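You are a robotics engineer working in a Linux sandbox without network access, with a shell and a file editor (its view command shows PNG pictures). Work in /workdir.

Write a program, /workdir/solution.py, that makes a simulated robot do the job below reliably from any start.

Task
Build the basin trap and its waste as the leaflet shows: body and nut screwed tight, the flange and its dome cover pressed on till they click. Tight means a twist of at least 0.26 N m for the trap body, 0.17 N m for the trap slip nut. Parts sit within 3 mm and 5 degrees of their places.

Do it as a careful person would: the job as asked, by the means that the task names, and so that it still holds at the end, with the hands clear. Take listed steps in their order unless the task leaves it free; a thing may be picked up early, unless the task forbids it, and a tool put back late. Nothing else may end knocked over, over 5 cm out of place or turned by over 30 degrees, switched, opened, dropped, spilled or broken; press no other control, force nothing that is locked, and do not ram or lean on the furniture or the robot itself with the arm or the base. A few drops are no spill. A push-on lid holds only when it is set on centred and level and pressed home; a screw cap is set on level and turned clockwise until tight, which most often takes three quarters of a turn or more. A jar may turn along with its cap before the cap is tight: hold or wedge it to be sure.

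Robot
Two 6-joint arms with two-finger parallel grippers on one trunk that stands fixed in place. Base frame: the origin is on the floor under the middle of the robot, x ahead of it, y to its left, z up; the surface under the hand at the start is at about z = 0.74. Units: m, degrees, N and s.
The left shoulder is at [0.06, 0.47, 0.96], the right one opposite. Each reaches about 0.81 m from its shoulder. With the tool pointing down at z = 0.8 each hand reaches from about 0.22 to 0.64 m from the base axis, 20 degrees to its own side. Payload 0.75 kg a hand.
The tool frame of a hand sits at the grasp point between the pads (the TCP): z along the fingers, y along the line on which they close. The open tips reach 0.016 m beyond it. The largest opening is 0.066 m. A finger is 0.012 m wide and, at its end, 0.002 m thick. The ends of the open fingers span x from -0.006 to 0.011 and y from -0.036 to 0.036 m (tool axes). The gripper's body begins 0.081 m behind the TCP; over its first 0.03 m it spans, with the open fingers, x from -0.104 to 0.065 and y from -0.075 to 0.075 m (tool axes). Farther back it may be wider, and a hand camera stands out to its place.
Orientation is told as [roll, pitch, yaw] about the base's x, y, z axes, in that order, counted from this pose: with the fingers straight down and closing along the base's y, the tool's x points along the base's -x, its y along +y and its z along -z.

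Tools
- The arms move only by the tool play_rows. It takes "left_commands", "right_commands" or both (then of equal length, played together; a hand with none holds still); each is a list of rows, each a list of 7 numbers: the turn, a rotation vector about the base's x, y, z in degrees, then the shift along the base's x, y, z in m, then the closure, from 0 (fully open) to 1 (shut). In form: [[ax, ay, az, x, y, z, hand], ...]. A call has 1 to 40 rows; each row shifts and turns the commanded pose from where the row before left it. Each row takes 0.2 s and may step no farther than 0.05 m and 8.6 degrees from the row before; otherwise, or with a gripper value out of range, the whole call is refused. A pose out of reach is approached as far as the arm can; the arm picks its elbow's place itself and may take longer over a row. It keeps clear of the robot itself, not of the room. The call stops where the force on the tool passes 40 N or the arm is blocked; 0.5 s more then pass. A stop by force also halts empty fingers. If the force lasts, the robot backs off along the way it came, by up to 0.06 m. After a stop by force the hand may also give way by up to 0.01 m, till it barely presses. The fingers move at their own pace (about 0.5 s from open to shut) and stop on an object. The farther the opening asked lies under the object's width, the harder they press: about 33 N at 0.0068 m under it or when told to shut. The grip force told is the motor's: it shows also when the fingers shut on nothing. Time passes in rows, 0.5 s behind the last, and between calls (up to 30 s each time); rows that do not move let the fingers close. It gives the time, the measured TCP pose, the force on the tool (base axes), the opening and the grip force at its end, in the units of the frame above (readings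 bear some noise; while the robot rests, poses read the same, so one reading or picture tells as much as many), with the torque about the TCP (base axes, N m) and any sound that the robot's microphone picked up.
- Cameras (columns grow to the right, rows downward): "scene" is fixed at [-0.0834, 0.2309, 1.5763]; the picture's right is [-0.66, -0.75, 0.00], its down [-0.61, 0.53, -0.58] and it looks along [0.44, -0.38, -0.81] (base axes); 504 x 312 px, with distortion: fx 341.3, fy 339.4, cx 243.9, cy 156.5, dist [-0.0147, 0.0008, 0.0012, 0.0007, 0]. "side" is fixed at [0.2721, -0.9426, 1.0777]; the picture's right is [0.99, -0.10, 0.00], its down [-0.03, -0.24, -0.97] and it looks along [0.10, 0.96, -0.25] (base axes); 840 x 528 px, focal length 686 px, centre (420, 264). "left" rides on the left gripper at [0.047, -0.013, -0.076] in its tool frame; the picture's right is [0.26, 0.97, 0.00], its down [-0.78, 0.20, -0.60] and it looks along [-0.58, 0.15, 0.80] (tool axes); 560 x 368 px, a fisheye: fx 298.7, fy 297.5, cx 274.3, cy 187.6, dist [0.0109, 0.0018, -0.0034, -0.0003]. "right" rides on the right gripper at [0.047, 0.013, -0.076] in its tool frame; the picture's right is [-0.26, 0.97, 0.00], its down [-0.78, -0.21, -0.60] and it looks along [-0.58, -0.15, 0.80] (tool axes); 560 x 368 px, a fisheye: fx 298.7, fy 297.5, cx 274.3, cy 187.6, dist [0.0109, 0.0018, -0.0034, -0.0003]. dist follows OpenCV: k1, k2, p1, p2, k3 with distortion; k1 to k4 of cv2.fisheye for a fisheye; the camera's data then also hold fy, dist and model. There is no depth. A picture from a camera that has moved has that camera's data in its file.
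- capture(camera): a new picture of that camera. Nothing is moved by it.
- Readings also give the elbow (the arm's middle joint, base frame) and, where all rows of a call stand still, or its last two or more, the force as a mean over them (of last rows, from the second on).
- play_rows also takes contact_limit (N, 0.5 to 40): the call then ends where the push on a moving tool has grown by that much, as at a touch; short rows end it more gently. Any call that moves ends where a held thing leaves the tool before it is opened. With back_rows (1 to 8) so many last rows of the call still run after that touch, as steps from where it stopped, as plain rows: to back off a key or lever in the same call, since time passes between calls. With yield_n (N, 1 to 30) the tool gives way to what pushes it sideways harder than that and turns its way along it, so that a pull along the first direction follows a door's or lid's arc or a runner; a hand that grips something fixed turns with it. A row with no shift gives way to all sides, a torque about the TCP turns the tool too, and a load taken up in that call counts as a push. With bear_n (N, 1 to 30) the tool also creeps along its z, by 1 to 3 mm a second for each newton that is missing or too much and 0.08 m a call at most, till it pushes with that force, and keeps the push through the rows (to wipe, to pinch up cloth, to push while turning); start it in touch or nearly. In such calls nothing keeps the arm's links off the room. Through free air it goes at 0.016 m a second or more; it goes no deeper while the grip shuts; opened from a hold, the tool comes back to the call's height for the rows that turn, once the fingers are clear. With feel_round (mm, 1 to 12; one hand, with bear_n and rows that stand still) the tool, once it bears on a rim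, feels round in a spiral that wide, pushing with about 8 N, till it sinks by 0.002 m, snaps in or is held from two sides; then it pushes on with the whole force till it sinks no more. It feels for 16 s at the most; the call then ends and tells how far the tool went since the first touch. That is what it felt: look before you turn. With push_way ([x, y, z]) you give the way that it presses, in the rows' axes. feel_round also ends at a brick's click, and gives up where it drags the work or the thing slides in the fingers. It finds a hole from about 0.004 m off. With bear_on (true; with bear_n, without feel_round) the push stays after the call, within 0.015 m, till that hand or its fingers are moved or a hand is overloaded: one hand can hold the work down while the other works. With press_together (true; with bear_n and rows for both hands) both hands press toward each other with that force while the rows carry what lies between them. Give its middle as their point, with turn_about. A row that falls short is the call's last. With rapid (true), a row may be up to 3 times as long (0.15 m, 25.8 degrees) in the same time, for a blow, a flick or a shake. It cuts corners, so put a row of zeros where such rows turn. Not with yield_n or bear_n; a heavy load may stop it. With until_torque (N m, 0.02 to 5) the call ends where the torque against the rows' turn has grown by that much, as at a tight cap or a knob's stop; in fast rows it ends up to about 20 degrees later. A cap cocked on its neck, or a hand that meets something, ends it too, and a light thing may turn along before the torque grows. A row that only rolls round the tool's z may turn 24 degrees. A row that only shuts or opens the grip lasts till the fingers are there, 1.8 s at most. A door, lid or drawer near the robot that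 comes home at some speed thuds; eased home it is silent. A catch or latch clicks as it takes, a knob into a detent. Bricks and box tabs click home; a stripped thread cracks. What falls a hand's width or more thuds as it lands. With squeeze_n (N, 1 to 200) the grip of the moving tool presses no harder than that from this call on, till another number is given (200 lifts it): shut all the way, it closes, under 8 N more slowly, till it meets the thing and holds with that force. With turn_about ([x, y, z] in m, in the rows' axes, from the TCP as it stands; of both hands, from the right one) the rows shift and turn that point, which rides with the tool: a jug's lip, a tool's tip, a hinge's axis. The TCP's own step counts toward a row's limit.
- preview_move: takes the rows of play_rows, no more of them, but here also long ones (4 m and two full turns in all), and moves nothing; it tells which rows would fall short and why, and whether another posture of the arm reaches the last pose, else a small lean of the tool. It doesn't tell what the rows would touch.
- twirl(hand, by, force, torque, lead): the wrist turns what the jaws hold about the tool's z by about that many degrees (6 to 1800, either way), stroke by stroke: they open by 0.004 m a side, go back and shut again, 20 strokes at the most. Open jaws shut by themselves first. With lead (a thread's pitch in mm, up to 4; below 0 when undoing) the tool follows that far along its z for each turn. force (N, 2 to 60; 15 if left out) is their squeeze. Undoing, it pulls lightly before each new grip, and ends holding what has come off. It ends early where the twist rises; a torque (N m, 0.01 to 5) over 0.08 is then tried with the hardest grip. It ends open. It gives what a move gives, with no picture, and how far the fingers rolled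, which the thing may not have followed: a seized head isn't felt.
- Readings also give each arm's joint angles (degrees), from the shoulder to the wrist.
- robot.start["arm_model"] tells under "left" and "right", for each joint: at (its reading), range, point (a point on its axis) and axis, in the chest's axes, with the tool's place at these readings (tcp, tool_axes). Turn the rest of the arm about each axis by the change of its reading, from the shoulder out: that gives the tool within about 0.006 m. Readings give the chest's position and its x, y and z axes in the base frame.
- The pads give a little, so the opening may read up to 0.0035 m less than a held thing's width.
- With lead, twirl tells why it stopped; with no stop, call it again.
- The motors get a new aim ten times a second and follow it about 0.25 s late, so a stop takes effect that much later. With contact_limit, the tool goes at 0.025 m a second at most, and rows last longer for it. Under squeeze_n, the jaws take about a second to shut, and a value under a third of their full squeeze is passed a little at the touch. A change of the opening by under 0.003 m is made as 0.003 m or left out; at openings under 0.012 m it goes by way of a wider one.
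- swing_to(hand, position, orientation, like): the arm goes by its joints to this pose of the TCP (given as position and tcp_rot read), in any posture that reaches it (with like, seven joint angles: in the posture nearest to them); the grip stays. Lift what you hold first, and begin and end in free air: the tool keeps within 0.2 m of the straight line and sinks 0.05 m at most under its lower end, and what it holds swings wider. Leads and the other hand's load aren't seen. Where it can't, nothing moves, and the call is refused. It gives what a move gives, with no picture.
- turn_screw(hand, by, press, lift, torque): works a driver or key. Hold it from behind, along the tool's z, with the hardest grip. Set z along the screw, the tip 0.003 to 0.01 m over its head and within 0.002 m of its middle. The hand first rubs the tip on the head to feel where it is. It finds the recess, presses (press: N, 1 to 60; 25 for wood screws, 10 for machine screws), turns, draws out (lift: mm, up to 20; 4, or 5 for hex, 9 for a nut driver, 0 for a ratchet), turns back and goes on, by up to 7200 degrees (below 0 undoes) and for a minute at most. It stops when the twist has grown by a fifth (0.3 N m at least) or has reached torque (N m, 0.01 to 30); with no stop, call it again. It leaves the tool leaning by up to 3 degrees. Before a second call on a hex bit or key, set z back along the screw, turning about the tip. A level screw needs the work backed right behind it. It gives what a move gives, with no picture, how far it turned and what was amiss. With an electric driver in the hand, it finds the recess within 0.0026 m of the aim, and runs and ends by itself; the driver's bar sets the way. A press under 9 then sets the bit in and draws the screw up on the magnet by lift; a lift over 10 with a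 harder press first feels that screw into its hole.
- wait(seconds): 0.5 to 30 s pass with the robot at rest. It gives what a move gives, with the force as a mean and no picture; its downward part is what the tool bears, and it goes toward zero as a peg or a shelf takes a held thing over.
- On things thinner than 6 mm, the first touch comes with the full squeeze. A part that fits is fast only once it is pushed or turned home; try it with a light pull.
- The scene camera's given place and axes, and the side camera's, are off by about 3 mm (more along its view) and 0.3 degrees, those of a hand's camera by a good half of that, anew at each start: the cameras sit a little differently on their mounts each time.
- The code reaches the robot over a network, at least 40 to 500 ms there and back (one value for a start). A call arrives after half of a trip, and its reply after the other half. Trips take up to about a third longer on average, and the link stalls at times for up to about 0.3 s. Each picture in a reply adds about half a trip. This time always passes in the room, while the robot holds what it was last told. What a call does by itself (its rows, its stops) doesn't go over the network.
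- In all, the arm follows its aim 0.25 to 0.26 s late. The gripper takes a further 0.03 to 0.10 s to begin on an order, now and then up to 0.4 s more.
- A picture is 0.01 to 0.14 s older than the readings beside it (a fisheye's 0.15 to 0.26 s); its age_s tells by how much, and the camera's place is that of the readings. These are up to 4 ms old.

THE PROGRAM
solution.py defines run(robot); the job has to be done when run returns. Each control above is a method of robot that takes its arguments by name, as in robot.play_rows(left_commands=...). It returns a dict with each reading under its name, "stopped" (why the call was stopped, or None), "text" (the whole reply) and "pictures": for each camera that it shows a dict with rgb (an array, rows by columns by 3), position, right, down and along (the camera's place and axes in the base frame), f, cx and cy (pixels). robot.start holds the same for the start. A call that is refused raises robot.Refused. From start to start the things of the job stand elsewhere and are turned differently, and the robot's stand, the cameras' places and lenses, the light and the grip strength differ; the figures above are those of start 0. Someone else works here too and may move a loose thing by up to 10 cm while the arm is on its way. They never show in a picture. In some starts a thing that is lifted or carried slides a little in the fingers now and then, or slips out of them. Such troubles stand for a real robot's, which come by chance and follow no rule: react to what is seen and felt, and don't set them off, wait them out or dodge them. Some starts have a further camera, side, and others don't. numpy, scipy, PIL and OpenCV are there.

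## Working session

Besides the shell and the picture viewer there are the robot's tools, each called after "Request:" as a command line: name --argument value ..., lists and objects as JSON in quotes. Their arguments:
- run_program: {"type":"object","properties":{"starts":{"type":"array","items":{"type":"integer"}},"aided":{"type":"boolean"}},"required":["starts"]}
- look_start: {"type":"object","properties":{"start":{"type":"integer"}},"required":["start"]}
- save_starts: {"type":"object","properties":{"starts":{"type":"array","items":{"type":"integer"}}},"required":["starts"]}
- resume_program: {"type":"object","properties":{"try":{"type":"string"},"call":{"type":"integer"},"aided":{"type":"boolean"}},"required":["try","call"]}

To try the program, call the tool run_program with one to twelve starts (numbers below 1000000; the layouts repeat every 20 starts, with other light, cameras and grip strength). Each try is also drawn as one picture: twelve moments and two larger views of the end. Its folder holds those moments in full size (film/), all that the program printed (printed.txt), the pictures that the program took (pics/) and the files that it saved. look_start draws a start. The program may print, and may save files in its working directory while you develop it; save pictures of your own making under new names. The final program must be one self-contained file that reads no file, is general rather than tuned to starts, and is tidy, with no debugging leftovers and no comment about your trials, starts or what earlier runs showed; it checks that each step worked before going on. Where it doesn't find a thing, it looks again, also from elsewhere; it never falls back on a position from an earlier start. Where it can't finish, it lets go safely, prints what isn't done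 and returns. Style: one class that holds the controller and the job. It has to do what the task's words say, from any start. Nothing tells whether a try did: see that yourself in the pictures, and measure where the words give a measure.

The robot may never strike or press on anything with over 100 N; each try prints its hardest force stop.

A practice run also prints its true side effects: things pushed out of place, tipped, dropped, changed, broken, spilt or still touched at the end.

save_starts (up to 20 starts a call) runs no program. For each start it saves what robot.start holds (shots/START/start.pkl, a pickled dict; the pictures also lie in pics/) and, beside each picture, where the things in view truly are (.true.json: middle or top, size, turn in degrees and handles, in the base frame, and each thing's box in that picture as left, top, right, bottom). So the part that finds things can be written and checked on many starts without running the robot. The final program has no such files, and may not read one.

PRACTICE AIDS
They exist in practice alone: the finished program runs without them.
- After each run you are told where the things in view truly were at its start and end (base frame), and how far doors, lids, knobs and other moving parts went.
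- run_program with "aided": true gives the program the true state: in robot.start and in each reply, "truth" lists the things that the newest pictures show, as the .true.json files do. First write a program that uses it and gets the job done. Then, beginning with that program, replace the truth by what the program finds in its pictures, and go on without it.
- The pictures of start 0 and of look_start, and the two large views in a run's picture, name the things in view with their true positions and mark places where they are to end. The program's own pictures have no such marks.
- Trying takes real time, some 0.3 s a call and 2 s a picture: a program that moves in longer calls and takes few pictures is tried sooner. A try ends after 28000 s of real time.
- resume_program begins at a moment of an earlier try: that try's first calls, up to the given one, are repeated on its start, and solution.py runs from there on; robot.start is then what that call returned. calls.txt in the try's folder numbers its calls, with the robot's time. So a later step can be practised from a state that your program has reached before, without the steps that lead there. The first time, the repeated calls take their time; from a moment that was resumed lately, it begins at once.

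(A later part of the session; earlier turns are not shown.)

```bash
cd /workdir && cat src/d_shapes.py src/e_fitting.py
```

```text
# ------------------------------------------------------------------ shapes

def lathe(tubes, rims=(), frame=np.eye(4)):
    """A round piece, given in mm: tubes as (bore, radius, foot, top), visible rims as (radius, height)."""
    return SimpleNamespace(tubes=np.array(tubes) * MM, rims=np.reshape(rims, (-1, 2)) * MM, frame=frame)


# Each part's frame lies in the middle of its foot, with z up as the part is built in.
SHAPES = {
    "bowl": [lathe([(0, 28, 0, 4), (21.2, 28, 4, 36.5), (21.2, 24.3, 36.5, 50)],
                   [(21.2, 50), (24.3, 50), (28, 36.5), (27.7, 0.3)])],
    "seal": [lathe([(24.6, 28.5, 0, 4)], [(24.9, 3.6), (28.2, 3.6), (24.9, 0.4), (28.2, 0.4)])],
    "body": [lathe([(24.7, 29, 0, 14), (17.6, 25.5, 14, 65), (17.6, 20.6, 65, 82)],
                   [(17.6, 82), (20.6, 82), (25.2, 65), (29, 14), (29, 0), (24.7, 0)]),
             lathe([(14, 17, 18, 40), (14, 21, 40, 55)], [(21, 40), (20.5, 55), (15, 55)],
                   pose([0, 0, 0.042], turn(Y * 90)))],
    "pipe": [lathe([(13.9, 16, 0, 105)], [(13.9, 105), (16, 105), (13.9, 0), (16, 0)])],
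    "washer": [lathe([(16.3, 19.3, 0, 3.5), (16.3, 20.3, 3.5, 7)], [(16.3, 7), (20.3, 7), (16.3, 0), (19.3, 0)])],
    "ring": [lathe([(16.3, 20.3, 0, 3)], [(16.3, 3), (20.3, 3), (16.3, 0), (20.3, 0)])],
    "nut": [lathe([(21, 25.5, 0, 21), (16.6, 24.4, 21, 24)], [(16.6, 24), (24.3, 24), (25.3, 0), (21, 0)])],
    "flange": [lathe([(16.3, 19, 0, 20), (13.4, 20, 20, 43), (15.9, 29.3, 43, 46)],
                     [(28.7, 46), (16, 46), (29.3, 43), (19, 0), (16.3, 0)])],
    "basket": [lathe([(0, 13, 0, 2), (11.8, 13, 2, 13), (0, 6, 2, 38)], [(13, 0), (13, 13), (11.6, 13), (6, 37.7)])],
    "dome": [lathe([(0, 25.8, 0, 8), (0, 20, 8, 12), (0, 10, 12, 15)], [(25.7, 8), (25.8, 0)])],
    "nest": [lathe([(29.5, 37, 0, 9)], [(29.5, 9), (37, 9), (37, 0)])],
    "stub": [lathe([(0, 22, 0, 10)], [(22, 10), (22, 0)])],
    "peg": [lathe([(0, 12, 0, 18)], [(12, 18), (12, 0)])],
    "long rails": [lathe([(0, 3.5, -32, 32)], frame=pose([0, y, 0.0035], turn(Y * 90))) for y in (-0.0145, 0.0145)],
    "short rails": [lathe([(0, 3.5, -24, 24)], frame=pose([0, y, 0.0035], turn(Y * 90))) for y in (-0.0105, 0.0105)],
}


def circle(count):
    turns = np.linspace(0, 2 * np.pi, count, endpoint=False)
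    return np.column_stack([np.cos(turns), np.sin(turns), 0 * turns])


def pieces(parts):
    """Each round piece of some parts, with its pose."""
    return [(piece, part.pose @ piece.frame) for part in parts for piece in SHAPES[part.name]]


def edges_of(part, eye, spacing):
    """Points on a part's rims and on the sides of its walls as seen from an eye, and their ways along."""
    points, ways = [], []
    for piece, frame in pieces([part]):
        own_points, own_ways = [], []
        for radius, height in piece.rims:
            spokes = circle(int(6.3 * radius / spacing) + 4)
            own_points.append(spokes * radius + Z * height)
            own_ways.append(np.cross(Z, spokes))
        toward = carry(inverse(frame), eye) * [1, 1, 0]
        for _, radius, foot, top in piece.tubes:
            share = min(radius / np.linalg.norm(toward), 1)
            heights = np.arange(foot + spacing / 2, top - spacing / 2, spacing / np.sqrt(1.05 - share**2))
            for side in (-1, 1):
                spoke = share * unit(toward) + side * np.sqrt(1 - share**2) * np.cross(Z, unit(toward))
                own_points.append(spoke * radius + np.outer(heights, Z))
                own_ways.append(np.outer(heights * 0 + 1, Z))
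        points.append(carry(frame, np.vstack(own_points)))
        ways.append(np.vstack(own_ways) @ frame[:3, :3].T)
    return np.vstack(points), np.vstack(ways)


def hidden(points, eye, parts, skin=0.7 * MM):
    """Which points these parts hide from an eye."""
    result = np.zeros(len(points), bool)
    for piece, frame in pieces(parts):
        start = carry(inverse(frame), points)
        way = carry(inverse(frame), eye) - start + 1e-9
        bore, radius, foot, top = piece.tubes.T[..., None]
        ends = np.clip(np.sort([(foot + skin / 2 - start[:, 2]) / way[:, 2],
                                (top - skin / 2 - start[:, 2]) / way[:, 2]], 0), 0, 1)
        nearest = np.clip(-np.sum(start[:, :2] * way[:, :2], 1) / np.sum(way[:, :2]**2, 1), *ends)
        off = np.linalg.norm(start[:, :2] + np.array([*ends, nearest])[..., None] * way[:, :2], axis=-1)
        result |= ((ends[1] > ends[0]) & (off[2] < radius - skin) & (off.max(0) > bore + skin)).any(0)
    return result


def distance_to(points, parts):
    """Signed distance of points from the nearest of some parts, their bores counted as filled."""
    result = np.full(len(points), 1.0)
    for piece, frame in pieces(parts):
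        local = carry(inverse(frame), points)
        _, radius, foot, top = piece.tubes.T[..., None]
        out = np.hypot(local[:, 0], local[:, 1]) - radius
        over = np.maximum(foot - local[:, 2], local[:, 2] - top)
        apart = np.hypot(np.maximum(out, 0), np.maximum(over, 0)) + np.minimum(np.maximum(out, over), 0)
        result = np.minimum(result, apart.min(0))
    return result


def new_part(name, place):
    """A part's record: its pose, points all over its outside, and the shots that show it there."""
    skin = [carry(piece.frame, circle(16) * radius + Z * height)
            for piece in SHAPES[name] for _, radius, foot, top in piece.tubes
            for height in np.linspace(foot, top, int((top - foot) / 0.02) + 2)]
    return SimpleNamespace(name=name, pose=place, skin=np.vstack(skin), shots=[], built=False,
                           height=SHAPES[name][0].tubes[:, 3].max())


def middle_of(part):
    return carry(part.pose, Z * part.height / 2)


def floor_under(points):
    """Height of the board or table under points."""
    return np.where(beyond_board(points) < 0.006, 0.0, -0.008)


def off_leaflet(points, leaflet):
    """Signed distance of points from the leaflet and its stand; the frame lies at its foot."""
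    x, y, z = carry(inverse(leaflet), points).T
    return np.max([0.5 * (z + 0.008) - 0.866 * x, abs(y) - 0.215, z - 0.26], 0)


# ------------------------------------------------------------------ the gripper

# Cuts through a finger, in mm: z, from x, to x, and how far its inner and outer faces lie outside the gap.
FINGER = np.array([(16, -3, 10, 0, 2), (0, -8, 12, 1, 11), (-20, -17, 16, 2.5, 22), (-35, -23, 19, 3.5, 27),
                   (-45, -27, 25, 4, 29), (-52, -27, 26, 4.5, 29), (-72, -21, 17, 5, 28)]) * MM
# Its rail, motor, wrist and two cameras, as boxes between two corners.
HOUSING = np.array([[(-26, -77, -98), (18, 77, -72)], [(-42, -22, -135), (12, 22, -84)],
                    [(-42, -28, -215), (25, 28, -135)], [(-118, -32, -139), (-58, 32, -95)],
                    [(16, -24, -92), (65, 24, -70)]]) * MM


def finger_cuts(gap, side):
    """Corners of the cuts through one finger."""
    return np.stack([np.column_stack([FINGER[:, x], side * (gap / 2 + FINGER[:, y]), FINGER[:, 0]])
                     for x, y in ((1, 3), (2, 3), (2, 4), (1, 4))], 1)


def finger_mask(shot):
    """The pixels of a shot that the hand's own fingers cover."""
    mask = np.zeros(shot.image.shape[:2], np.uint8)
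    for side in (-1, 1):
        cuts = finger_cuts(shot.gap, side)
        cuts = np.linspace(cuts, np.roll(cuts, 1, 1), 6).swapaxes(0, 1).reshape(len(cuts), -1, 3)
        pixels = project(shot, carry(shot.tool, cuts)).astype(np.int32)
        for pair in zip(pixels, pixels[1:]):
            cv2.fillConvexPoly(mask, cv2.convexHull(np.vstack(pair)), 1)
    return mask


def hand_cloud():
    """Points all over the shut hand, and for each the side to which it goes as the hand opens."""
    points, sides = [], []
    for side in (-1, 1):
        cuts = finger_cuts(0, side)
        cuts = np.linspace(cuts, np.roll(cuts, 1, 1), 3, endpoint=False)
        points.append(np.linspace(cuts[:, :-1], cuts[:, 1:], 3, endpoint=False).reshape(-1, 3))
        sides += [side] * len(points[-1])
    for low, high in HOUSING:
        grid = np.stack(np.meshgrid(*[np.linspace(a, b, int((b - a) / 0.025) + 2) for a, b in zip(low, high)]), -1)
        points.append(grid[((grid == low) | (grid == high)).any(-1)])
        sides += [0] * len(points[-1])
    return np.vstack(points), np.outer(sides, Y)


HAND_POINTS, HAND_SIDES = hand_cloud()
# Away from the fingertips the hand's shape is known less well, so it keeps more room there.
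HAND_MARGIN = np.clip(-0.1 * HAND_POINTS[:, 2], 0, 0.008)


def hand_points(tool, gap):
    return carry(tool, HAND_POINTS + HAND_SIDES * gap / 2)


# ------------------------------------------------------------------ fitting shapes to pictures

def prepare(shot):
    """Add to a shot the mask of its free pixels and the slopes of its colours."""
    fingers = finger_mask(shot)
    dark = (shot.image.max(-1) < 75) & (cv2.dilate(fingers, np.ones((17, 17))) > 0)
    shot.free = 1 - cv2.dilate(fingers | dark, np.ones((7, 7)))
    shot.free[:2] = shot.free[-2:] = shot.free[:, :2] = shot.free[:, -2:] = 0
    shot.slopes = [cv2.Sobel(shot.image, -1, *order) * shot.free[..., None] / 8 for order in ((1, 0), (0, 1))]


def trace(part, shots, others, reach, spacing):
    """Edge strength across each visible edge point of a part, in half pixels up to the reach,
    and the pixels by which the point moves across for a nudge of the part."""
    strengths, motions = [np.zeros((0, 4 * reach + 1))], [np.zeros((0, 6))]
    for shot in shots:
        eye = shot.camera[:3, 3]
        points, ways = edges_of(part, eye, spacing * np.linalg.norm(eye - part.pose[:3, 3]) / shot.lens.focus[0])
        shown = (sample(shot.free, project(shot, points[None]))[0] > 0) & ~hidden(points, eye, [part, *others])
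        if shown.sum() < 8:
            continue
        points, ways = points[shown], ways[shown]
        pixels = project(shot, points)
        moved = (project(shot, points + 1e-4 * np.eye(3)[:, None]) - pixels) / 1e-4
        along = unit(np.einsum("nk,knp->np", ways, moved))
        across = along[:, ::-1] * [-1, 1]
        motion = np.sum(moved * across, -1).T
        motions.append(np.c_[motion, np.radians(np.cross(points - part.pose[:3, 3], motion))])
        probes = pixels[:, None] + np.arange(-reach, reach + 0.1, 0.5)[:, None] * across[:, None]
        by_x, by_y = (sample(slope, probes) for slope in shot.slopes)
        rise, stray = (np.linalg.norm(by_x * way[:, :1, None] + by_y * way[:, 1:, None], axis=-1)
                       for way in (across, along))
        strengths.append(np.maximum(rise - stray, 0))
    return np.vstack(strengths), np.vstack(motions)


def seek(part, shots, others, freedom, reach):
    """Try nudges within the freedom (a matrix of ranges) and take the one that lies on most edges."""
    strength, motion = trace(part, shots, others, reach, 7)
    if len(strength) < 12:
        return -1.0
    worth = (strength / (strength + 8)).astype(np.float32)
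    worth -= cv2.blur(worth, (21, 1))
    worth[:, [0, -1]] = 0
    rng, best = np.random.default_rng(0), np.zeros(freedom.shape[1])
    for scale, count in ((1, 900), (0.3, 300), (0.1, 200)):
        tries = best + scale * rng.uniform(-1, 1, (count, len(best))) * (np.arange(count) > 0)[:, None]
        at = np.clip(np.rint(2 * (reach + tries @ (motion @ freedom).T)), 0, 4 * reach).astype(int)
        scores = worth[np.arange(len(worth)), at].mean(1) - 0.01 * np.mean(tries**2, 1)
        best = tries[scores.argmax()]
    part.pose = nudged(part.pose, freedom @ best)
    return scores.max()


def polish(part, shots, others, freedom):
    """Draw the part's edges onto the nearest seen ones; return the share of them that is found."""
    start, amount, share = part.pose, np.zeros(freedom.shape[1]), 0.0
    offsets = np.arange(-4, 4.1, 0.5)
    for tolerance in (1.5, 1.0, 0.7, 0.6):
        strength, motion = trace(part, shots, others, 4, 3)
        if len(strength) < 25:
            return 0.0
        crest = (strength >= np.roll(strength, 1, 1)) & (strength >= np.roll(strength, -1, 1))
        choice = np.argmax(crest * strength / (strength + 15) * np.exp(-(offsets / tolerance)**2 / 4), 1)
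        at, rise = peak(np.where(abs(np.arange(len(offsets)) - choice[:, None]) <= 1, strength, 0))
        miss, slope = at / 2 - 4, motion @ freedom
        weight = 0.5 * rise**2 / (rise**2 + 100) / (1 + (miss / tolerance)**2)**2
        amount += np.linalg.solve(slope.T * weight @ slope + 4 * np.eye(len(amount)),
                                  slope.T * weight @ miss - 4 * amount)
        part.pose = nudged(start, freedom @ amount)
        share = np.mean((abs(miss) < 1.2) & (rise > 3.5))
    return share


def play_of(part, shifts, turns, axes=np.eye(3), centre=None):
    """Freedom to shift (mm) along some axes, and to turn about them through a centre."""
    lever = part.pose[:3, 3] - (middle_of(part) if centre is None else centre)
    columns = np.r_[np.c_[axes, np.radians(np.cross(axes.T, lever)).T], np.c_[0 * axes, axes]]
    ranges = np.r_[np.array(shifts) * MM, turns]
    return (columns * ranges)[:, ranges > 0]
```

```bash
cd /workdir && cat src/m_motion.py src/n_planning.py
```

```text
# ------------------------------------------------------------------ the controller

FULL_GAP = 0.066
HOME = np.array([10.0, -15, 90, 0, 90, 0])
# Where the right hand goes to look over the table: x, y and z in the robot's frame, lean and roll.
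SURVEY = [(0.25, -0.04, 0.95, -15, -50), (0.24, -0.24, 1.01, 20, -70), (0.23, -0.40, 0.98, 10, 60),
          (0.34, -0.37, 0.97, 10, 70), (0.38, -0.41, 0.96, 30, 100), (0.47, -0.36, 1.02, 30, 160)]


class TrapBuilder:
    """Drives both arms, keeps track of the parts and puts them together."""

    def __init__(self, robot):
        self.robot = robot
        self.arms = [SimpleNamespace(name=hand, held=None, grip=0.0) for hand in HANDS]
        self.parts, self.leaflet = {}, pose([0.172, 0, 0])
        self.fixtures = [new_part(name, pose([x, y, 0])) for name, x, y in
                         (("nest", 0.025, 0), ("stub", 0.095, -0.135), ("peg", 0.09, 0.15))]
        self.read(robot.start)
        for arm in self.arms:
            arm.aim = arm.q
            arm.errors, arm.knowledge = -0.748 * np.eye(18)[8], np.diag(ERROR_SPREAD**-2.0)
            arm.slack = np.array([[0, -1.2, -0.4, 0, 0.1, 0], [0.13, 1.05, 0.45, 0.12, 0.25, 0.15]]).T
            arm.doubt = np.eye(2) * (0.3 * arm.slack[:, 1, None, None])**2
            start = robot.start["pictures"][arm.name]
            camera = pose(start["position"], np.column_stack([start[key] for key in ("right", "down", "along")]))
            arm.mount = inverse(forward(arm.name, arm.q)) @ camera

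    # -------------------------------------------------------------- readings and rows

    def read(self, reply):
        self.reply = reply
        for arm in self.arms:
            axes = Rotation.from_euler("xyz", reply[arm.name + "_tcp_rot"], degrees=True).as_matrix()
            arm.q = sharpened(arm.name, np.delete(reply[arm.name + "_joint angles"], 2),
                              pose(reply[arm.name + "_position"], axes @ FINGERS_DOWN))
            arm.gap = reply[arm.name + "_finger_gap"]
            if arm.held:
                arm.held.pose = self.tool(arm) @ arm.hold

    def tool(self, arm, q=None):
        """Where the tool truly is, or would be at other readings."""
        return true_tool(arm.name, arm.errors, arm.q if q is None else q)

    def joints(self, arm, tool, near=None):
        """The readings at which the tool truly has this pose; None if there are none."""
        q = backward(arm.name, inverse(base_pose(arm.name, arm.errors)) @ tool, arm.q if near is None else near)
        if q is not None and (JOINT_LOW < q - arm.errors[:6]).all() and (q - arm.errors[:6] < JOINT_HIGH).all():
            return q - arm.errors[:6]
        return None

    def play(self, arm, aims, **options):
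        """Send the motors through these joint angles, in rows of allowed length."""
        rows = []
        for aim in aims:
            step = step_between(forward(arm.name, arm.aim), forward(arm.name, aim))
            count = int(max(np.linalg.norm(step[:3]) / 0.045, np.linalg.norm(step[3:]) / 8.4)) + 1
            rows += [[*(np.roll(step, 3) / count).tolist(), float(arm.grip)]] * count
            arm.aim = aim
        for first in range(0, len(rows), 40):
            self.read(self.robot.play_rows(**{arm.name + "_commands": rows[first:first + 40]}, **options))
            if self.reply["stopped"]:
                raise RuntimeError("the arm was stopped: " + str(self.reply["stopped"]))

    def swing(self, arm, q):
        """Go by the joints to q. This also makes the motors' aim known exactly."""
        arm.aim = q + arm.slack[:, 0] * leverage(arm.name, q)
        tool = forward(arm.name, arm.aim)
        angles = Rotation.from_matrix(tool[:3, :3] @ FINGERS_DOWN).as_euler("xyz", degrees=True)
        self.read(self.robot.swing_to(hand=arm.name, position=tool[:3, 3].tolist(), orientation=angles.tolist(),
                                      like=np.insert(arm.aim, 2, 0).tolist()))

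    def steer(self, arm, path, free=True):
        """Lead the joints along a path, aiming ahead by what sag and friction hold back."""
        start = arm.q
        ways = np.clip(np.diff([start, *path], axis=0) / 0.03, -1, 1)
        levers, drag = [leverage(arm.name, q) for q in (start, *path)], arm.slack[:, 1]
        rests = [start, *path] + arm.slack[:, 0] * levers
        aims = rests + drag * np.vstack([ways[0], ways])
        self.play(arm, [*aims, aims[-1], aims[-1], rests[-1]])
        arm.doubt[:, 0, 0] += (drag * np.abs(path[-1] - start)[1:].max() / 50)**2 + (drag / 40)**2
        for joint in np.flatnonzero(free & (np.abs(ways[-1]) == 1)):
            blend, doubt = np.array([levers[-1][joint], ways[-1, joint]]), arm.doubt[joint]
            gain = doubt @ blend / (blend @ doubt @ blend + 0.13**2)
            arm.slack[joint] += gain * np.clip(path[-1][joint] - arm.q[joint], -0.7, 0.7)
            doubt -= np.outer(gain, blend @ doubt)

    def between(self, arm, start, end, pace=1.0):
        """Joint angles from start to end, a row apart."""
        travel = np.abs(end - start) @ np.linalg.norm(jacobian(arm.name, start)[:3], axis=0)
        count = int(max(travel / 0.05, np.linalg.norm(end - start) / 8) / pace) + 1
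        return list(np.linspace(start, end, count + 1)[1:])

    def line(self, arm, start, goal, stride=0.02):
        """Joint angles that take the tool in a straight line to a pose; None if it can't."""
        tool, path = self.tool(arm, start), [start]
        step = step_between(tool, goal)
        count = int(max(np.linalg.norm(step[:3]) / stride, np.linalg.norm(step[3:]) / 8)) + 1
        for share in np.linspace(0, 1, count + 1)[1:]:
            path.append(self.joints(arm, nudged(tool, share * step), path[-1]))
            if path[-1] is None or np.abs(path[-1] - path[-2]).max() > 30:
                return None
        return path[1:]

    def settle(self, arm, goal, within=0.5 * MM, tries=5):
        """Correct the tool's pose till it is that close to the goal."""
        for _ in range(tries):
            step = step_between(self.tool(arm), goal)
            if np.linalg.norm(step * [1, 1, 0.5, MM, MM, MM]) < within:
                break
            self.steer(arm, self.line(arm, arm.q, goal, 5 * MM))

    def set_grip(self, arm, gap, **options):
        arm.grip = float(np.clip(1 - gap / FULL_GAP, 0, 1))
        self.play(arm, [arm.aim], **options)

    # -------------------------------------------------------------- looking

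    def snap(self, arm):
        picture = self.robot.capture(camera=arm.name)["pictures"][arm.name]
        lens = SimpleNamespace(focus=np.array([picture["f"], picture["fy"]]), dist=picture["dist"],
                               centre=np.array([picture["cx"], picture["cy"]]))
        shot = SimpleNamespace(hand=arm.name, q=arm.q, gap=arm.gap, lens=lens, tool=self.tool(arm),
                               camera=true_camera(arm, arm.errors, arm.q),
                               image=cv2.GaussianBlur(picture["rgb"].astype(np.float32), (0, 0), 0.7))
        shot.outline = board_outline(shot)
        return shot

    def look(self, arm):
        shot = self.snap(arm)
        calibrate(arm, [shot], [2, 1, 0.5, 0.5])
        prepare(shot)
        return shot

    def survey(self):
        """Photograph the table from all round with each hand, and calibrate its arm from that."""
        shots = []
        for arm in self.arms:
            self.swing(arm, HOME)
        for arm in self.arms:
            side, own = MIRROR[arm.name], []
            for x, y, height, lean, roll in SURVEY:
                place = np.array([x, side * y, height - 0.748])
                heading = bearing(place - SHOULDER[arm.name])
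                goal = self.joints(arm, pose(place, tool_axes(heading, lean, side * roll)))
                self.steer(arm, self.between(arm, arm.q, goal))
                own.append(self.snap(arm))
            self.steer(arm, self.between(arm, arm.q, HOME))
            shots.append(own)
        middle = board_middle(sum(shots, []))
        for arm, own in zip(self.arms, shots):
            arm.errors[6:9] -= middle
            print(calibrate(arm, own, [30, 20, 12, 8, 5, 3, 2, 1.2, 0.8, 0.5, 0.5]))
            for shot in own:
                prepare(shot)
        return sum(shots, [])

    # -------------------------------------------------------------- finding the way

    def other(self, arm):
        return self.arms[arm is self.arms[0]]

    def shoulder(self, arm):
        return carry(base_pose(arm.name, arm.errors), SHOULDER[arm.name])

    def things(self, *but):
        return [part for part in [*self.parts.values(), *self.fixtures] if not any(part is one for one in but)]

    def cloud(self, arm, q, gap):
        """Points on a hand and its forearm, and the room that each of them needs."""
        tool = self.tool(arm, q)
        elbow = carry(base_pose(arm.name, arm.errors), elbow_at(arm.name, q))
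        forearm = np.linspace(elbow, carry(tool, -Z * HAND_LENGTH), 8)
        return np.vstack([hand_points(tool, gap), forearm]), np.r_[HAND_MARGIN, [0.045] * 8]

    def room(self, points, *but):
        """Distance of points from the table and all that lies on it."""
        centre = points.mean(0)
        span = np.linalg.norm(points - centre, axis=1).max() + 0.12
        near = [part for part in self.things(*but) if np.linalg.norm(part.pose[:3, 3] - centre) < span]
        return np.min([points[:, 2] - floor_under(points), off_leaflet(points, self.leaflet),
                       distance_to(points, near)], 0)

    def clearance(self, arm, q, gap=None, but=(), load=True):
        """The least room that a hand, and what it holds, has at these joint angles."""
        points, needs = self.cloud(arm, q, arm.gap if gap is None else gap)
        if arm.held and load:
            points = np.vstack([points, carry(self.tool(arm, q) @ arm.hold, arm.held.skin)])
            needs = np.r_[needs, np.zeros(len(arm.held.skin))]
        other = self.other(arm)
        theirs, their_needs = self.cloud(other, other.q, other.gap)
        apart, index = cKDTree(theirs).query(points, distance_upper_bound=0.12)
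        apart -= np.r_[their_needs, 0][index] + 0.004
        return float((np.minimum(self.room(points, arm.held, *but), apart) - needs).min())

    def way_up(self, arm, q, rise):
        """Joint angles that raise the tool, drawing it in as far as the arm's length asks."""
        tool = shifted(self.tool(arm, q), Z * rise)
        wrist = carry(tool, -Z * HAND_LENGTH) - self.shoulder(arm)
        excess = np.linalg.norm(wrist[:2]) - np.sqrt(0.598**2 - wrist[2]**2)
        return self.line(arm, q, shifted(tool, -unit(wrist * [1, 1, 0]) * max(excess, 0)), 0.03) if rise else []

    def route(self, arm, goal):
        """The lowest clear path to joint angles; None if there is none."""
        need = min(0.015, 0.7 * self.clearance(arm, arm.q) - MM, 0.7 * self.clearance(arm, goal) - MM)
        level = self.tool(arm, goal)[2, 3] - self.tool(arm)[2, 3]
        choices = [(0, 0)] + [(rise + max(level, 0), rise + max(-level, 0)) for rise in (0, 0.04, 0.09, 0.15, 0.22)]
        for by_home in (False, True):
            for first, last in choices:
                out, back = self.way_up(arm, arm.q, first), self.way_up(arm, goal, last)
                if out is None or back is None:
                    continue
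                stops = [[arm.q, *out][-1], *[HOME] * by_home, [goal, *back][-1]]
                over = sum((self.between(arm, a, b) for a, b in zip(stops, stops[1:])), [])
                path = out + over + [goal, *back][::-1][1:]
                if all(self.clearance(arm, q) > need for q in path) and \
                        all(self.clearance(arm, (a + b) / 2) > need for a, b in zip([arm.q, *path], path)):
                    return path
        return None

    def travel(self, arm, goal):
        """Go to joint angles round whatever is in the way."""
        if np.abs(goal - arm.q).max() < 1:
            return
        path = self.route(arm, goal)
        if path is None:
            raise RuntimeError("found no clear way for the %s hand" % arm.name)
        self.steer(arm, path)

    def strain(self, q):
        """How awkward a posture is: near a straight elbow or wrist, or a joint's limit."""
        spare = np.minimum(q - JOINT_LOW, JOINT_HIGH - q).min()
        return max(50 - q[2], 0) + max(30 - abs(q[4]), 0) + max(12 - spare, 0) + (abs(q[3]) + abs(q[5])) / 40

    def viewpoint(self, arm, target, toward=None):
        """Joint angles from which a hand looks at a point from the side, if it can from that bearing."""
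        options, own = [], bearing(target - self.shoulder(arm))
        for swing, lean, distance in product(range(-60, 61, 15), (25, 40, 55, 70), (0.07, 0.1, 0.14, 0.19)):
            axes = tool_axes(own + swing, lean)
            q = self.joints(arm, pose(target - axes[:, 2] * distance, axes), HOME)
            if q is not None:
                askew = 0 if toward is None else 30 * abs(np.cos(np.radians(own + swing - toward)))
                options.append((250 * distance + abs(lean - 55) / 3 + askew + self.strain(q) / 3, q))
        for _, q in sorted(options, key=lambda option: option[0]):
            if self.clearance(arm, q) > 0.02 and self.route(arm, q):
                return q
        return None
```

```bash
cd /workdir && cat dev/harness.py dev/lib.py dev/show.py exp/proto.py exp/e2.py
```

```text
# ================================================================== dev harness (never in the final file)
import pickle, time, base64, zlib, traceback
np.set_printoptions(precision=2, suppress=True, linewidth=220)
KEYS = {'bowl': 'bowl', 'seal': 'seal', 'pipe': 'pipe', 'washer': 'washer', 'slip ring': 'ring', 'basket': 'basket', 'body': 'body',
        'nut': 'nut', 'flange': 'flange', 'dome': 'dome', 'board': 'board', 'leaflet': 'leaflet'}
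LOG = []
TRUTH = {}
def note_truth(r):
    for t in r.get('truth') or []:
        for k, n in KEYS.items():
            if k in t['name'] and (n != 'leaflet') == ('leaflet' not in t['name']): TRUTH[n] = t
class Spy:
    def __init__(s, robot, n=0):
        s._r = robot; s.start = robot.start; s.n = n; note_truth(robot.start)
        LOG.append(('start', {}, robot.start, n))
    def __getattr__(s, name):
        f = getattr(s._r, name)
        if name == 'Refused': return f
        def call(**kw):
            r = f(**kw); s.n += 1; note_truth(r)
            LOG.append((name, kw, {k: v for k, v in r.items() if k != 'text' or name not in ('capture',)}, s.n))
            if name != 'capture':
                snd = [l for l in r.get('text', '').split('\n') if any(w in l.lower() for w in ('sound', 'click', 'thud', 'heard', 'crack'))]
                if snd: print('   [%d] SOUND' % s.n, snd)
            return r
        return call
def board_frame():
    b = TRUTH['board']; return pose([*b['centre'][:2], 0.748], turn(Z * (b['yaw'] + 90)))
def true_at(n): return carry(inverse(board_frame()), TRUTH[n]['centre'])
def tell(*names):
    for n in names:
        t = TRUTH.get(n)
        if t: print('     truth', n, true_at(n) * 1e3, 'yaw', t['yaw'], 'tilt', t['tilt'], 'z', (np.array(t['foot_top_z']) - .748) * 1e3)
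SHOTS = []
def keep(shot, tag=''):
    shot.tag = tag; shot.truth = dict(TRUTH); SHOTS.append(shot); return shot
def dump():
    out = []
    for s in SHOTS:
        d = dict(vars(s)); d['image'] = np.clip(s.image + .5, 0, 255).astype(np.uint8); d['rgb'] = getattr(s, 'rgb', None)
        out.append({k: v for k, v in d.items() if k not in ('slopes', 'edges')})
    pickle.dump(out, open('shots.pkl', 'wb'))
    pickle.dump(LOG, open('log.pkl', 'wb'))
def checkpoint(b, name):
    pickle.dump((b.robot.n, {k: v for k, v in vars(b).items() if k not in ('robot', 'reply')}, dict(TRUTH)), open('ck_%s.pkl' % name, 'wb'))
    print('checkpoint', name, 'call', b.robot.n)
def builder(robot, cls=None):
    cls = cls or TrapBuilder
    if CHECKPOINT is None: return cls(Spy(robot))
    n, state, truth = pickle.loads(zlib.decompress(base64.b85decode(CHECKPOINT)))
    TRUTH.update(truth); b = cls.__new__(cls); vars(b).update(state); b.robot = Spy(robot, n)
    if 'left_position' in robot.start: b.read(robot.start)
    return b
def run(robot):
    t = time.process_time()
    try: experiment(robot)
    except Exception: print(traceback.format_exc()[-1500:])
    dump(); print('cpu', round(time.process_time() - t, 1), 'calls', len(LOG), 'pictures', sum(l[0] == 'capture' for l in LOG))
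"""exec-able: loads src + helpers for offline work"""
import glob,sys,pickle,time
exec(''.join(open(f).read() for f in sorted(glob.glob('/workdir/src/*.py'))))
sys.path.insert(0,'/workdir/dev'); from cam0 import sheet
np.set_printoptions(precision=2,suppress=True,linewidth=220)
def rundir(n,s=None): return sorted(glob.glob('/workdir/runs/%03d_start%s'%(n,'*' if s is None else s)))[0]
def load_shots(n,s=None):
    out=[]
    for d in pickle.load(open(rundir(n,s)+'/shots.pkl','rb')):
        sh=SimpleNamespace(**d); sh.image=sh.image.astype(np.float32); out.append(sh)
    return out
def bgr(shot): return np.ascontiguousarray(np.clip(shot.image[...,::-1],0,255).astype(np.uint8))
def save(ims,cols,name='a'): cv2.imwrite('/workdir/v/%s.png'%name,sheet(ims,cols))
def text(im,t,at=(3,14),col=(0,255,255),s=.45): cv2.putText(im,str(t),at,0,s,(0,0,0),3); cv2.putText(im,str(t),at,0,s,col,1); return im
def overlay(s,parts,centre=None,w=160,size=400,col=(0,0,255),gamma=1,others=()):
    c=project(s,centre if centre is not None else carry(parts[0].pose,Z*SHAPES[parts[0].name][0].tubes[:,3].max()/2)); k=size/w
    im=cv2.resize(cv2.getRectSubPix(bgr(s),(w,w),tuple(map(float,np.clip(c,-500,1000)))),(size,size),interpolation=cv2.INTER_CUBIC); eye=s.camera[:3,3]
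    im=(255*(im/255.)**gamma).astype(np.uint8)
    for p in parts:
        pts,_=edges_of(p,eye,4*np.linalg.norm(eye-p.pose[:3,3])/300); pts=pts[~hidden(pts,eye,[*parts,*others])]
        for u in (project(s,pts)-c)*k+(size-1)/2:
            if abs(u).max()<2000: cv2.circle(im,(int(u[0]*8),int(u[1]*8)),7,col if p.name!='washer' else (255,255,0),-1,cv2.LINE_AA,3)
    return im[::-1,::-1].copy()
def P(name,T): return SimpleNamespace(name=name,pose=T)
def truth_pose(truth,n):
    b=truth['board']; B=inverse(pose([*b['centre'][:2],.748],turn(Z*(b['yaw']+90)))); t=truth[n]
    c=carry(B,t['centre']); R=turn(Z*(t['yaw']-b['yaw']-90))
    return pose(c-R@[0.013*(n=='body'),0,t['size'][2]/2],R)
"""show.py run start [tag substring | a:b] [scale] : shots with fitted overlays"""
exec(open('/workdir/dev/lib.py').read())
S=load_shots(int(sys.argv[1]),None if sys.argv[2]=='-' else sys.argv[2]); sel=sys.argv[3]; k=float(sys.argv[4]) if len(sys.argv)>4 else 1
idx=list(range(len(S)))
idx=idx[slice(*[int(x) if x else None for x in sel.split(':')])] if ':' in sel else [int(x) for x in sel.split(',')] if sel[0] in '-0123456789' else [i for i in idx if any(t in S[i].tag for t in sel.split('|'))]
ims=[]
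for i in idx:
    s=S[i]; im=cv2.resize((255*(bgr(s)/255.)**.8).astype(np.uint8),None,fx=k,fy=k,interpolation=cv2.INTER_CUBIC); eye=s.camera[:3,3]; parts=[P(n,T) for n,T in getattr(s,'drawn',{}).items()]
    for p in parts:
        pts,_=edges_of(p,eye,6/k*np.linalg.norm(eye-p.pose[:3,3])/300); pts=pts[~hidden(pts,eye,parts)]
        for u in (project(s,pts)+.5)*k-.5:
            if abs(u).max()<3000: cv2.circle(im,(int(u[0]*8),int(u[1]*8)),6,(0,0,255) if p.name!='washer' else (255,255,0),-1,cv2.LINE_AA,3)
    if k>1: im=im[:int(260*k),int(110*k):int(450*k)]
    ims.append(text(im[::-1,::-1].copy(),'%d %s %s'%(i,s.hand[0],s.tag)))
save(ims,max(1,min(len(ims),1700//ims[0].shape[1])))
# prototypes for the mechanical experiments
GRIPS = {'bowl': (.028, .056, 15), 'seal': (.002, .057, 3), 'body': (.072, .041, 30), 'pipe': (.092, .032, 15), 'washer': (.005, .0406, 4), 'ring': (.0015, .0406, 4),
         'nut': (.014, .051, 15), 'flange': (.0445, .059, 20), 'basket': (.031, .012, 10), 'dome': (.005, .052, 15)}
STIFF = []
class X_(TrapBuilder):
    def play(s, arm, aims, **o):
        TrapBuilder.play(s, arm, aims, **o); s.note(arm)
    def note(s, arm):
        r = s.reply; LOG.append(('stiff', {}, dict(h=arm.name, aim=arm.aim, q=arm.q, f=r.get(arm.name + '_mean force') or r[arm.name + '_ft_force'], t=r[arm.name + '_torque']), s.robot.n))
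    def look(s, arm, tag=''): return keep(TrapBuilder.look(s, arm), tag)
    def force(s, arm): return np.array(s.reply[arm.name + '_ft_force'])
    def init(b):
        shots = [keep(s, 'survey') for s in b.survey()]; b.robot.capture(camera='scene')
        B = inverse(board_frame())
        for n in GRIPS:
            t = TRUTH[n]; R = turn(Z * (t['yaw'] - TRUTH['board']['yaw'] - 90))
            p = b.parts[n] = new_part(n, pose(true_at(n) - R @ [0.013 * (n == 'body'), 0, t['size'][2] / 2], R))
        for n, p in b.parts.items():
            b.refit(p, shots, play_of(p, [3, 3, 0], [0, 0, 4 * (n == 'body')]))
        for n in ('seal', 'washer', 'ring'): b.fixtures.append(new_part('long rails' if n == 'seal' else 'short rails', pose(b.parts[n].pose[:3, 3] * [1, 1, 0])))
        b.leaflet = pose(true_at('leaflet') * [1, 1, 0] - [.0965, 0, 0], turn(Z * (TRUTH['leaflet']['yaw'] - TRUTH['board']['yaw'])))
    def refit(b, p, shots, F, reach=10, tag=''):
        T0 = p.pose; oth = [x for x in b.parts.values() if x is not p]
        a = seek(p, shots, oth, F, reach); c = polish(p, shots, oth, F)
        print('  fit', p.name, tag, round(a, 2), round(c, 2), 'at', p.pose[:3, 3] * 1e3, 'lean', np.degrees(p.pose[:2, 2]), 'moved', step_between(T0, p.pose)[:3] * 1e3)
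        for s in shots[-2:]: s.drawn = {**getattr(s, 'drawn', {}), p.name: p.pose}
        return c
    def grasp_pose(b, p, axes, x=.002, depth=.005):
        h = GRIPS[p.name][0]; return pose(carry(p.pose, Z * h) - axes @ [x, 0, .016 - depth], axes)
    def pick(b, arm, n, depth=.005, x=.002, rolls=range(-90, 91, 15), leans=(0, 8, 16, 24, 32), lift=.03):
        p = b.parts[n]; h, w, sq = GRIPS[n]; gap = min(FULL_GAP, w + .02); hd = bearing(p.pose[:3, 3] - b.shoulder(arm)); opts = []
        for roll, lean in product(rolls, leans):
            axes = turn(Z * (hd + roll)) @ turn(-Y * lean) @ FINGERS_DOWN; T = b.grasp_pose(p, axes, x, depth); q = b.joints(arm, T, HOME)
            qh = b.joints(arm, shifted(T, -axes[:, 2] * .05), HOME)
            if q is None or qh is None: continue
            c = b.clearance(arm, q, gap, but=[p]); opts.append((lean + b.strain(q) + 5e3 * max(.004 - c, 0), c, roll, lean, axes, qh))
        _, c, roll, lean, axes, qh = min(opts, key=lambda o: o[0]); print('pick', n, 'roll', roll, 'lean', lean, 'clear', round(c * 1e3, 1))
        b.travel(arm, qh); b.set_grip(arm, gap); s1 = b.look(arm, n + ' hover'); b.refit(p, [s1], play_of(p, [3, 3, 0], [0, 0, 4 * (n == 'body')]))
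        b.settle(arm, shifted(b.grasp_pose(p, axes, x, depth), -axes[:, 2] * max(.012, p.height - h + depth + .005)), MM, 2)
        T = b.grasp_pose(p, axes, x, depth); b.settle(arm, T, .7 * MM, 3); print('  at grasp', step_between(b.tool(arm), T)[:3] * 1e3)
        b.set_grip(arm, 0, squeeze_n=sq); b.play(arm, [arm.aim] * 3); print('  gap', arm.gap, 'force', b.reply[arm.name + '_grasp_force'])
        arm.held, arm.hold = p, inverse(b.tool(arm)) @ p.pose
        if lift:
            b.steer(arm, b.way_up(arm, arm.q, lift)); b.inhand(arm)
    def inhand(b, arm, shots=None):
        p = arm.held; shots = shots or [b.look(arm, p.name + ' held')]; T = shots[0].tool if shots[0].hand == arm.name else b.tool(arm); p.pose = T @ arm.hold
        b.refit(p, shots, play_of(p, [2, 2, 1.5], [1, 3, 2 * (p.name == 'body')], T[:3, :3], carry(p.pose, Z * GRIPS[p.name][0])), 14, 'in hand')
        arm.hold = inverse(T) @ p.pose; print('    hold: grip point', carry(arm.hold, Z * GRIPS[p.name][0]) * 1e3, 'axis', np.degrees(arm.hold[:2, 2]), 'gap', arm.gap)
    def tool_for(b, arm, foot, axis=Z):
        T = b.tool(arm); P = T @ arm.hold; return pose(foot, turn_onto(P[:3, 2], axis) @ P[:3, :3]) @ inverse(arm.hold)
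    def bring(b, arm, foot, prefer=0):
        T = b.tool_for(arm, foot); opts = []
        for yaw in range(-180, 180, 10):
            q = b.joints(arm, turned(T, turn(Z * yaw), foot), HOME)
            if q is not None: opts.append((b.strain(q) + abs(q[5] - prefer) / 10, q))
        b.travel(arm, min(opts, key=lambda o: o[0])[1])
    def report(b, arm, foot, tag=''):
        P = b.tool(arm) @ arm.hold; print('   ', tag, 'foot err', (P[:3, 3] - foot) * 1e3, 'F', b.force(arm), 'gap', arm.gap)
    def lower(b, arm, foot, heights, free=False):
        for z in heights:
            b.steer(arm, b.line(arm, arm.q, b.tool_for(arm, foot + Z * z * MM), 2.5 * MM), free); b.report(arm, foot, 'to %+.1f' % z)
    def release(b, arm, up=.05, extra=.012):
        p = arm.held; arm.held = None; b.set_grip(arm, min(FULL_GAP, arm.gap + extra), squeeze_n=200)
        b.steer(arm, b.line(arm, arm.q, shifted(b.tool(arm), -b.tool(arm)[:3, 2] * up), .01))
        return p
    def watch(b, arm, target, tag):
        o = b.other(arm)
        q = b.viewpoint(o, target, bearing(b.tool(arm)[:3, 0])); b.travel(o, q); return b.look(o, tag)
def experiment(robot):
    b=builder(robot,X_); L,R=b.arms; b.init(); checkpoint(b,'cal')
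    site=np.array([-.035,.068,0])
    b.pick(R,'nut'); spot=np.array([-.10,-.17,0]); b.bring(R,spot+Z*.03); b.lower(R,spot,[6,2],True); b.lower(R,spot,[-1,-3]); b.release(R); b.refit(b.parts['nut'],[b.look(R,'nut put')],play_of(b.parts['nut'],[3,3,0],[0,0,0])); tell('nut')
    b.pick(R,'bowl'); b.bring(R,site+Z*.035); b.lower(R,site,[6,2],True); b.lower(R,site,[-1,-3,-6])
    A=R.aim; T=forward('right',A)
    for d in (5,10,15,20,25,30,20,10,0):
        b.play(R,[backward('right',shifted(T,-Z*d*MM),A)]*3); b.report(R,site,'press %d'%d)
    b.release(R); p=b.parts['bowl']; p.pose=pose(p.pose[:3,3]*[1,1,0]); b.refit(p,[b.look(R,'bowl put')],play_of(p,[3,3,0],[0,0,0])); tell('bowl')
    b.travel(R,HOME); checkpoint(b,'bowl')
    b.pick(L,'seal',depth=.004); b.bring(L,p.pose[:3,3]+Z*.07); s=b.look(L,'seal over bowl'); b.inhand(L,[s]); b.refit(p,[s],play_of(p,[2,2,0],[0,0,0])); foot=p.pose[:3,3]+Z*.0365
    o=b.watch(L,foot+Z*.02,'seal side'); tell('seal')
    b.lower(L,foot,[20,16],True); b.settle(L,b.tool_for(L,foot+Z*.016),.3*MM); b.report(L,foot); b.look(R,'seal side')
    b.lower(L,foot,[12,9,6,3,1]); b.look(R,'seal side'); tell('seal','bowl'); b.release(L); b.look(R,'seal side'); b.look(L,'seal on'); tell('seal','bowl')
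    b.travel(L,HOME); checkpoint(b,'seal')
```

View /workdir/start0/pics/000_side.png

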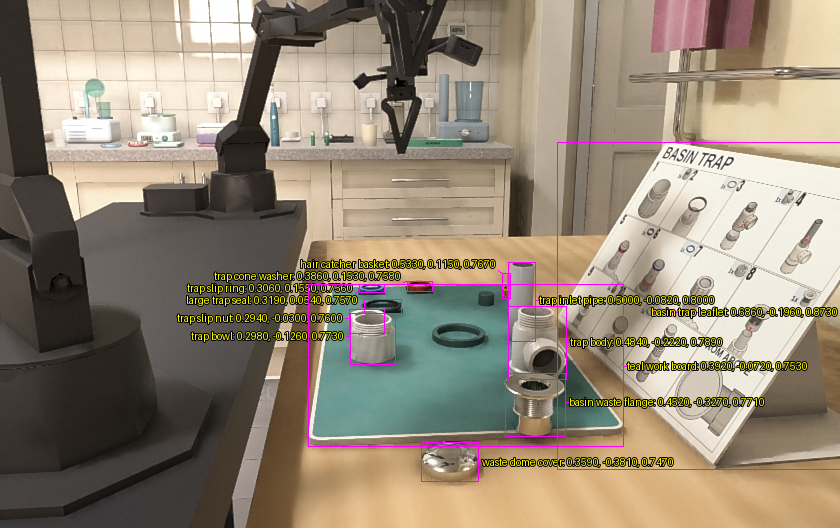

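```bash
cd /workdir && ls shots/0 shots/0/pics runs runs/009_start0 && python -c "
import json,glob
for f in glob.glob('shots/0/**/*scene*.true.json',recursive=True):
    d=json.load(open(f))
    for t in (d if isinstance(d,list) else d.get('things',d)): print(t)
" | cut -c1-400; tail -30 runs/009_start0/printed.txt; tail -22 runs/009_start0/calls.txt | cut -c1-220
```

```text
runs:
002_start1
003_start0
004_start0
005_start0
005_start1
006_start3
007_start3
008_start0
009_start0

runs/009_start0:
calls.txt
ck_bowl.pkl
ck_cal.pkl
film
film.png
log.pkl
pics
printed.txt
shots.pkl
solution.py

shots/0:
pics
start.pkl

shots/0/pics:
000_left.json
000_left.png
000_left.true.json
000_right.json
000_right.png
000_right.true.json
000_scene.json
000_scene.png
000_scene.true.json
000_side.json
000_side.png
000_side.true.json
{'name': 'trap bowl', 'centre': [0.298, -0.126, 0.773], 'size': [0.056, 0.056, 0.05], 'yaw': -74.0, 'tilt': 0, 'foot_top_z': [0.748, 0.798], 'box': [241, 161, 262, 186]}
{'name': 'large trap seal', 'centre': [0.319, 0.054, 0.757], 'size': [0.057, 0.057, 0.004], 'yaw': -91.0, 'tilt': 0, 'foot_top_z': [0.755, 0.759], 'box': [185, 199, 207, 218]}
{'name': 'trap inlet pipe', 'centre': [0.5, -0.082, 0.8], 'size': [0.032, 0.032, 0.105], 'yaw': 155.0, 'tilt': 0, 'foot_top_z': [0.748, 0.853], 'box': [188, 117, 202, 148]}
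{'name': 'trap cone washer', 'centre': [0.386, 0.153, 0.758], 'size': [0.041, 0.041, 0.007], 'yaw': -91.0, 'tilt': 0, 'foot_top_z': [0.755, 0.762], 'box': [143, 206, 158, 221]}
{'name': 'trap slip ring', 'centre': [0.306, 0.155, 0.756], 'size': [0.041, 0.041, 0.003], 'yaw': -91.0, 'tilt': 0, 'foot_top_z': [0.755, 0.758], 'box': [159, 227, 175, 243]}
{'name': 'hair catcher basket', 'centre': [0.533, 0.115, 0.767], 'size': [0.026, 0.026, 0.038], 'yaw': -171.0, 'tilt': 0, 'foot_top_z': [0.748, 0.786], 'box': [133, 167, 140, 177]}
{'name': 'trap body', 'centre': [0.484, -0.222, 0.789], 'size': [0.084, 0.058, 0.082], 'yaw': -91.0, 'tilt': 0, 'foot_top_z': [0.748, 0.83], 'box': [223, 104, 249, 133]}
{'name': 'trap slip nut', 'centre': [0.294, -0.03, 0.76], 'size': [0.051, 0.051, 0.024], 'yaw': -161.0, 'tilt': 0, 'foot_top_z': [0.748, 0.772], 'box': [217, 187, 236, 207]}
{'name': 'basin waste flange', 'centre': [0.452, -0.327, 0.771], 'size': [0.059, 0.059, 0.046], 'yaw': -118.0, 'tilt': 0, 'foot_top_z': [0.748, 0.794], 'box': [257, 98, 276, 118]}
{'name': 'waste dome cover', 'centre': [0.359, -0.381, 0.747], 'size': [0.052, 0.052, 0.015], 'yaw': -157.0, 'tilt': 0, 'foot_top_z': [0.74, 0.755], 'box': [289, 116, 306, 129]}
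{'name': 'teal work board', 'centre': [0.392, -0.072, 0.753], 'size': [0.53, 0.32, 0.026], 'yaw': -91.0, 'tilt': 0, 'foot_top_z': [0.74, 0.766], 'box': [121, 98, 317, 266]}
{'name': 'basin trap leaflet', 'centre': [0.686, -0.196, 0.873], 'size': [0.42, 0.193, 0.265], 'yaw': -87.0, 'tilt': 0, 'foot_top_z': [0.74, 1.005], 'box': [104, -5, 254, 145]}
    press 10 foot err [  2.26   3.3  -12.93] F [0.9 1.9 0.8] gap 0.0546
    press 0 foot err [ -0.85  -1.36 -12.96] F [ 0.6 -0.9 -2. ] gap 0.0546
  fit bowl  0.28 0.86 at [-37.93  63.68   0.  ] lean [0. 0.] moved [-2.08 -2.96  0.  ]
     truth bowl [-38.11  63.34  25.  ] yaw -72.0 tilt 0 z [ 0. 50.]
checkpoint bowl call 76
pick seal roll 30 lean 0 clear 5.0
  fit seal  0.26 0.93 at [-75.28 125.06   7.  ] lean [0. 0.] moved [0.21 0.11 0.  ]
  at grasp [0.15 0.39 1.26]
  gap 0.0514 force 1.9
Traceback (most recent call last):
  File "solution.py", line 869, in run
    try: experiment(robot)
         ~~~~~~~~~~^^^^^^^
  File "solution.py", line 952, in experiment
    b.pick(L,'seal',depth=.004); b.bring(L,p.pose[:3,3]+Z*.07); s=b.look(L,'seal over bowl'); b.inhand(L,[s]); b.refit(p,[s],play_of(p,[2,2,0],[0,0,0])); foot=p.pose[:3,3]+Z*.0365
    ~~~~~~^^^^^^^^^^^^^^^^^^^^^
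  File "solution.py", line 917, in pick
    b.steer(arm, b.way_up(arm, arm.q, lift)); b.inhand(arm)
    ~~~~~~~^^^^^^^^^^^^^^^^^^^^^^^^^^^^^^^^^
  File "solution.py", line 644, in steer
    self.play(arm, [*aims, aims[-1], aims[-1], rests[-1]])
    ~~~~~~~~~^^^^^^^^^^^^^^^^^^^^^^^^^^^^^^^^^^^^^^^^^^^^^
  File "solution.py", line 880, in play
    TrapBuilder.play(s, arm, aims, **o); s.note(arm)
    ~~~~~~~~~~~~~~~~^^^^^^^^^^^^^^^^^^^
  File "solution.py", line 627, in play
    raise RuntimeError("the arm was stopped: " + str(self.reply["stopped"]))
RuntimeError: the arm was stopped: stopped in row 5 (left hand): the held thing left the tool; the commanded pose is now the measured one

cpu 3.9 calls 152 pictures 20
66 144.3 s play_rows
67 145.6 s play_rows
68 147.0 s play_rows
69 148.4 s play_rows
70 149.7 s play_rows
71 151.1 s play_rows
72 152.4 s play_rows
73 153.3 s play_rows
74 156.0 s play_rows
75 156.2 s capture
76 163.8 s play_rows
77 168.7 s play_rows
78 169.6 s play_rows
79 169.8 s capture
80 172.9 s play_rows
81 174.8 s play_rows
82 176.7 s play_rows
83 178.4 s play_rows
84 180.2 s play_rows
85 181.8 s play_rows
86 183.1 s play_rows
87 185.0 s play_rows
```

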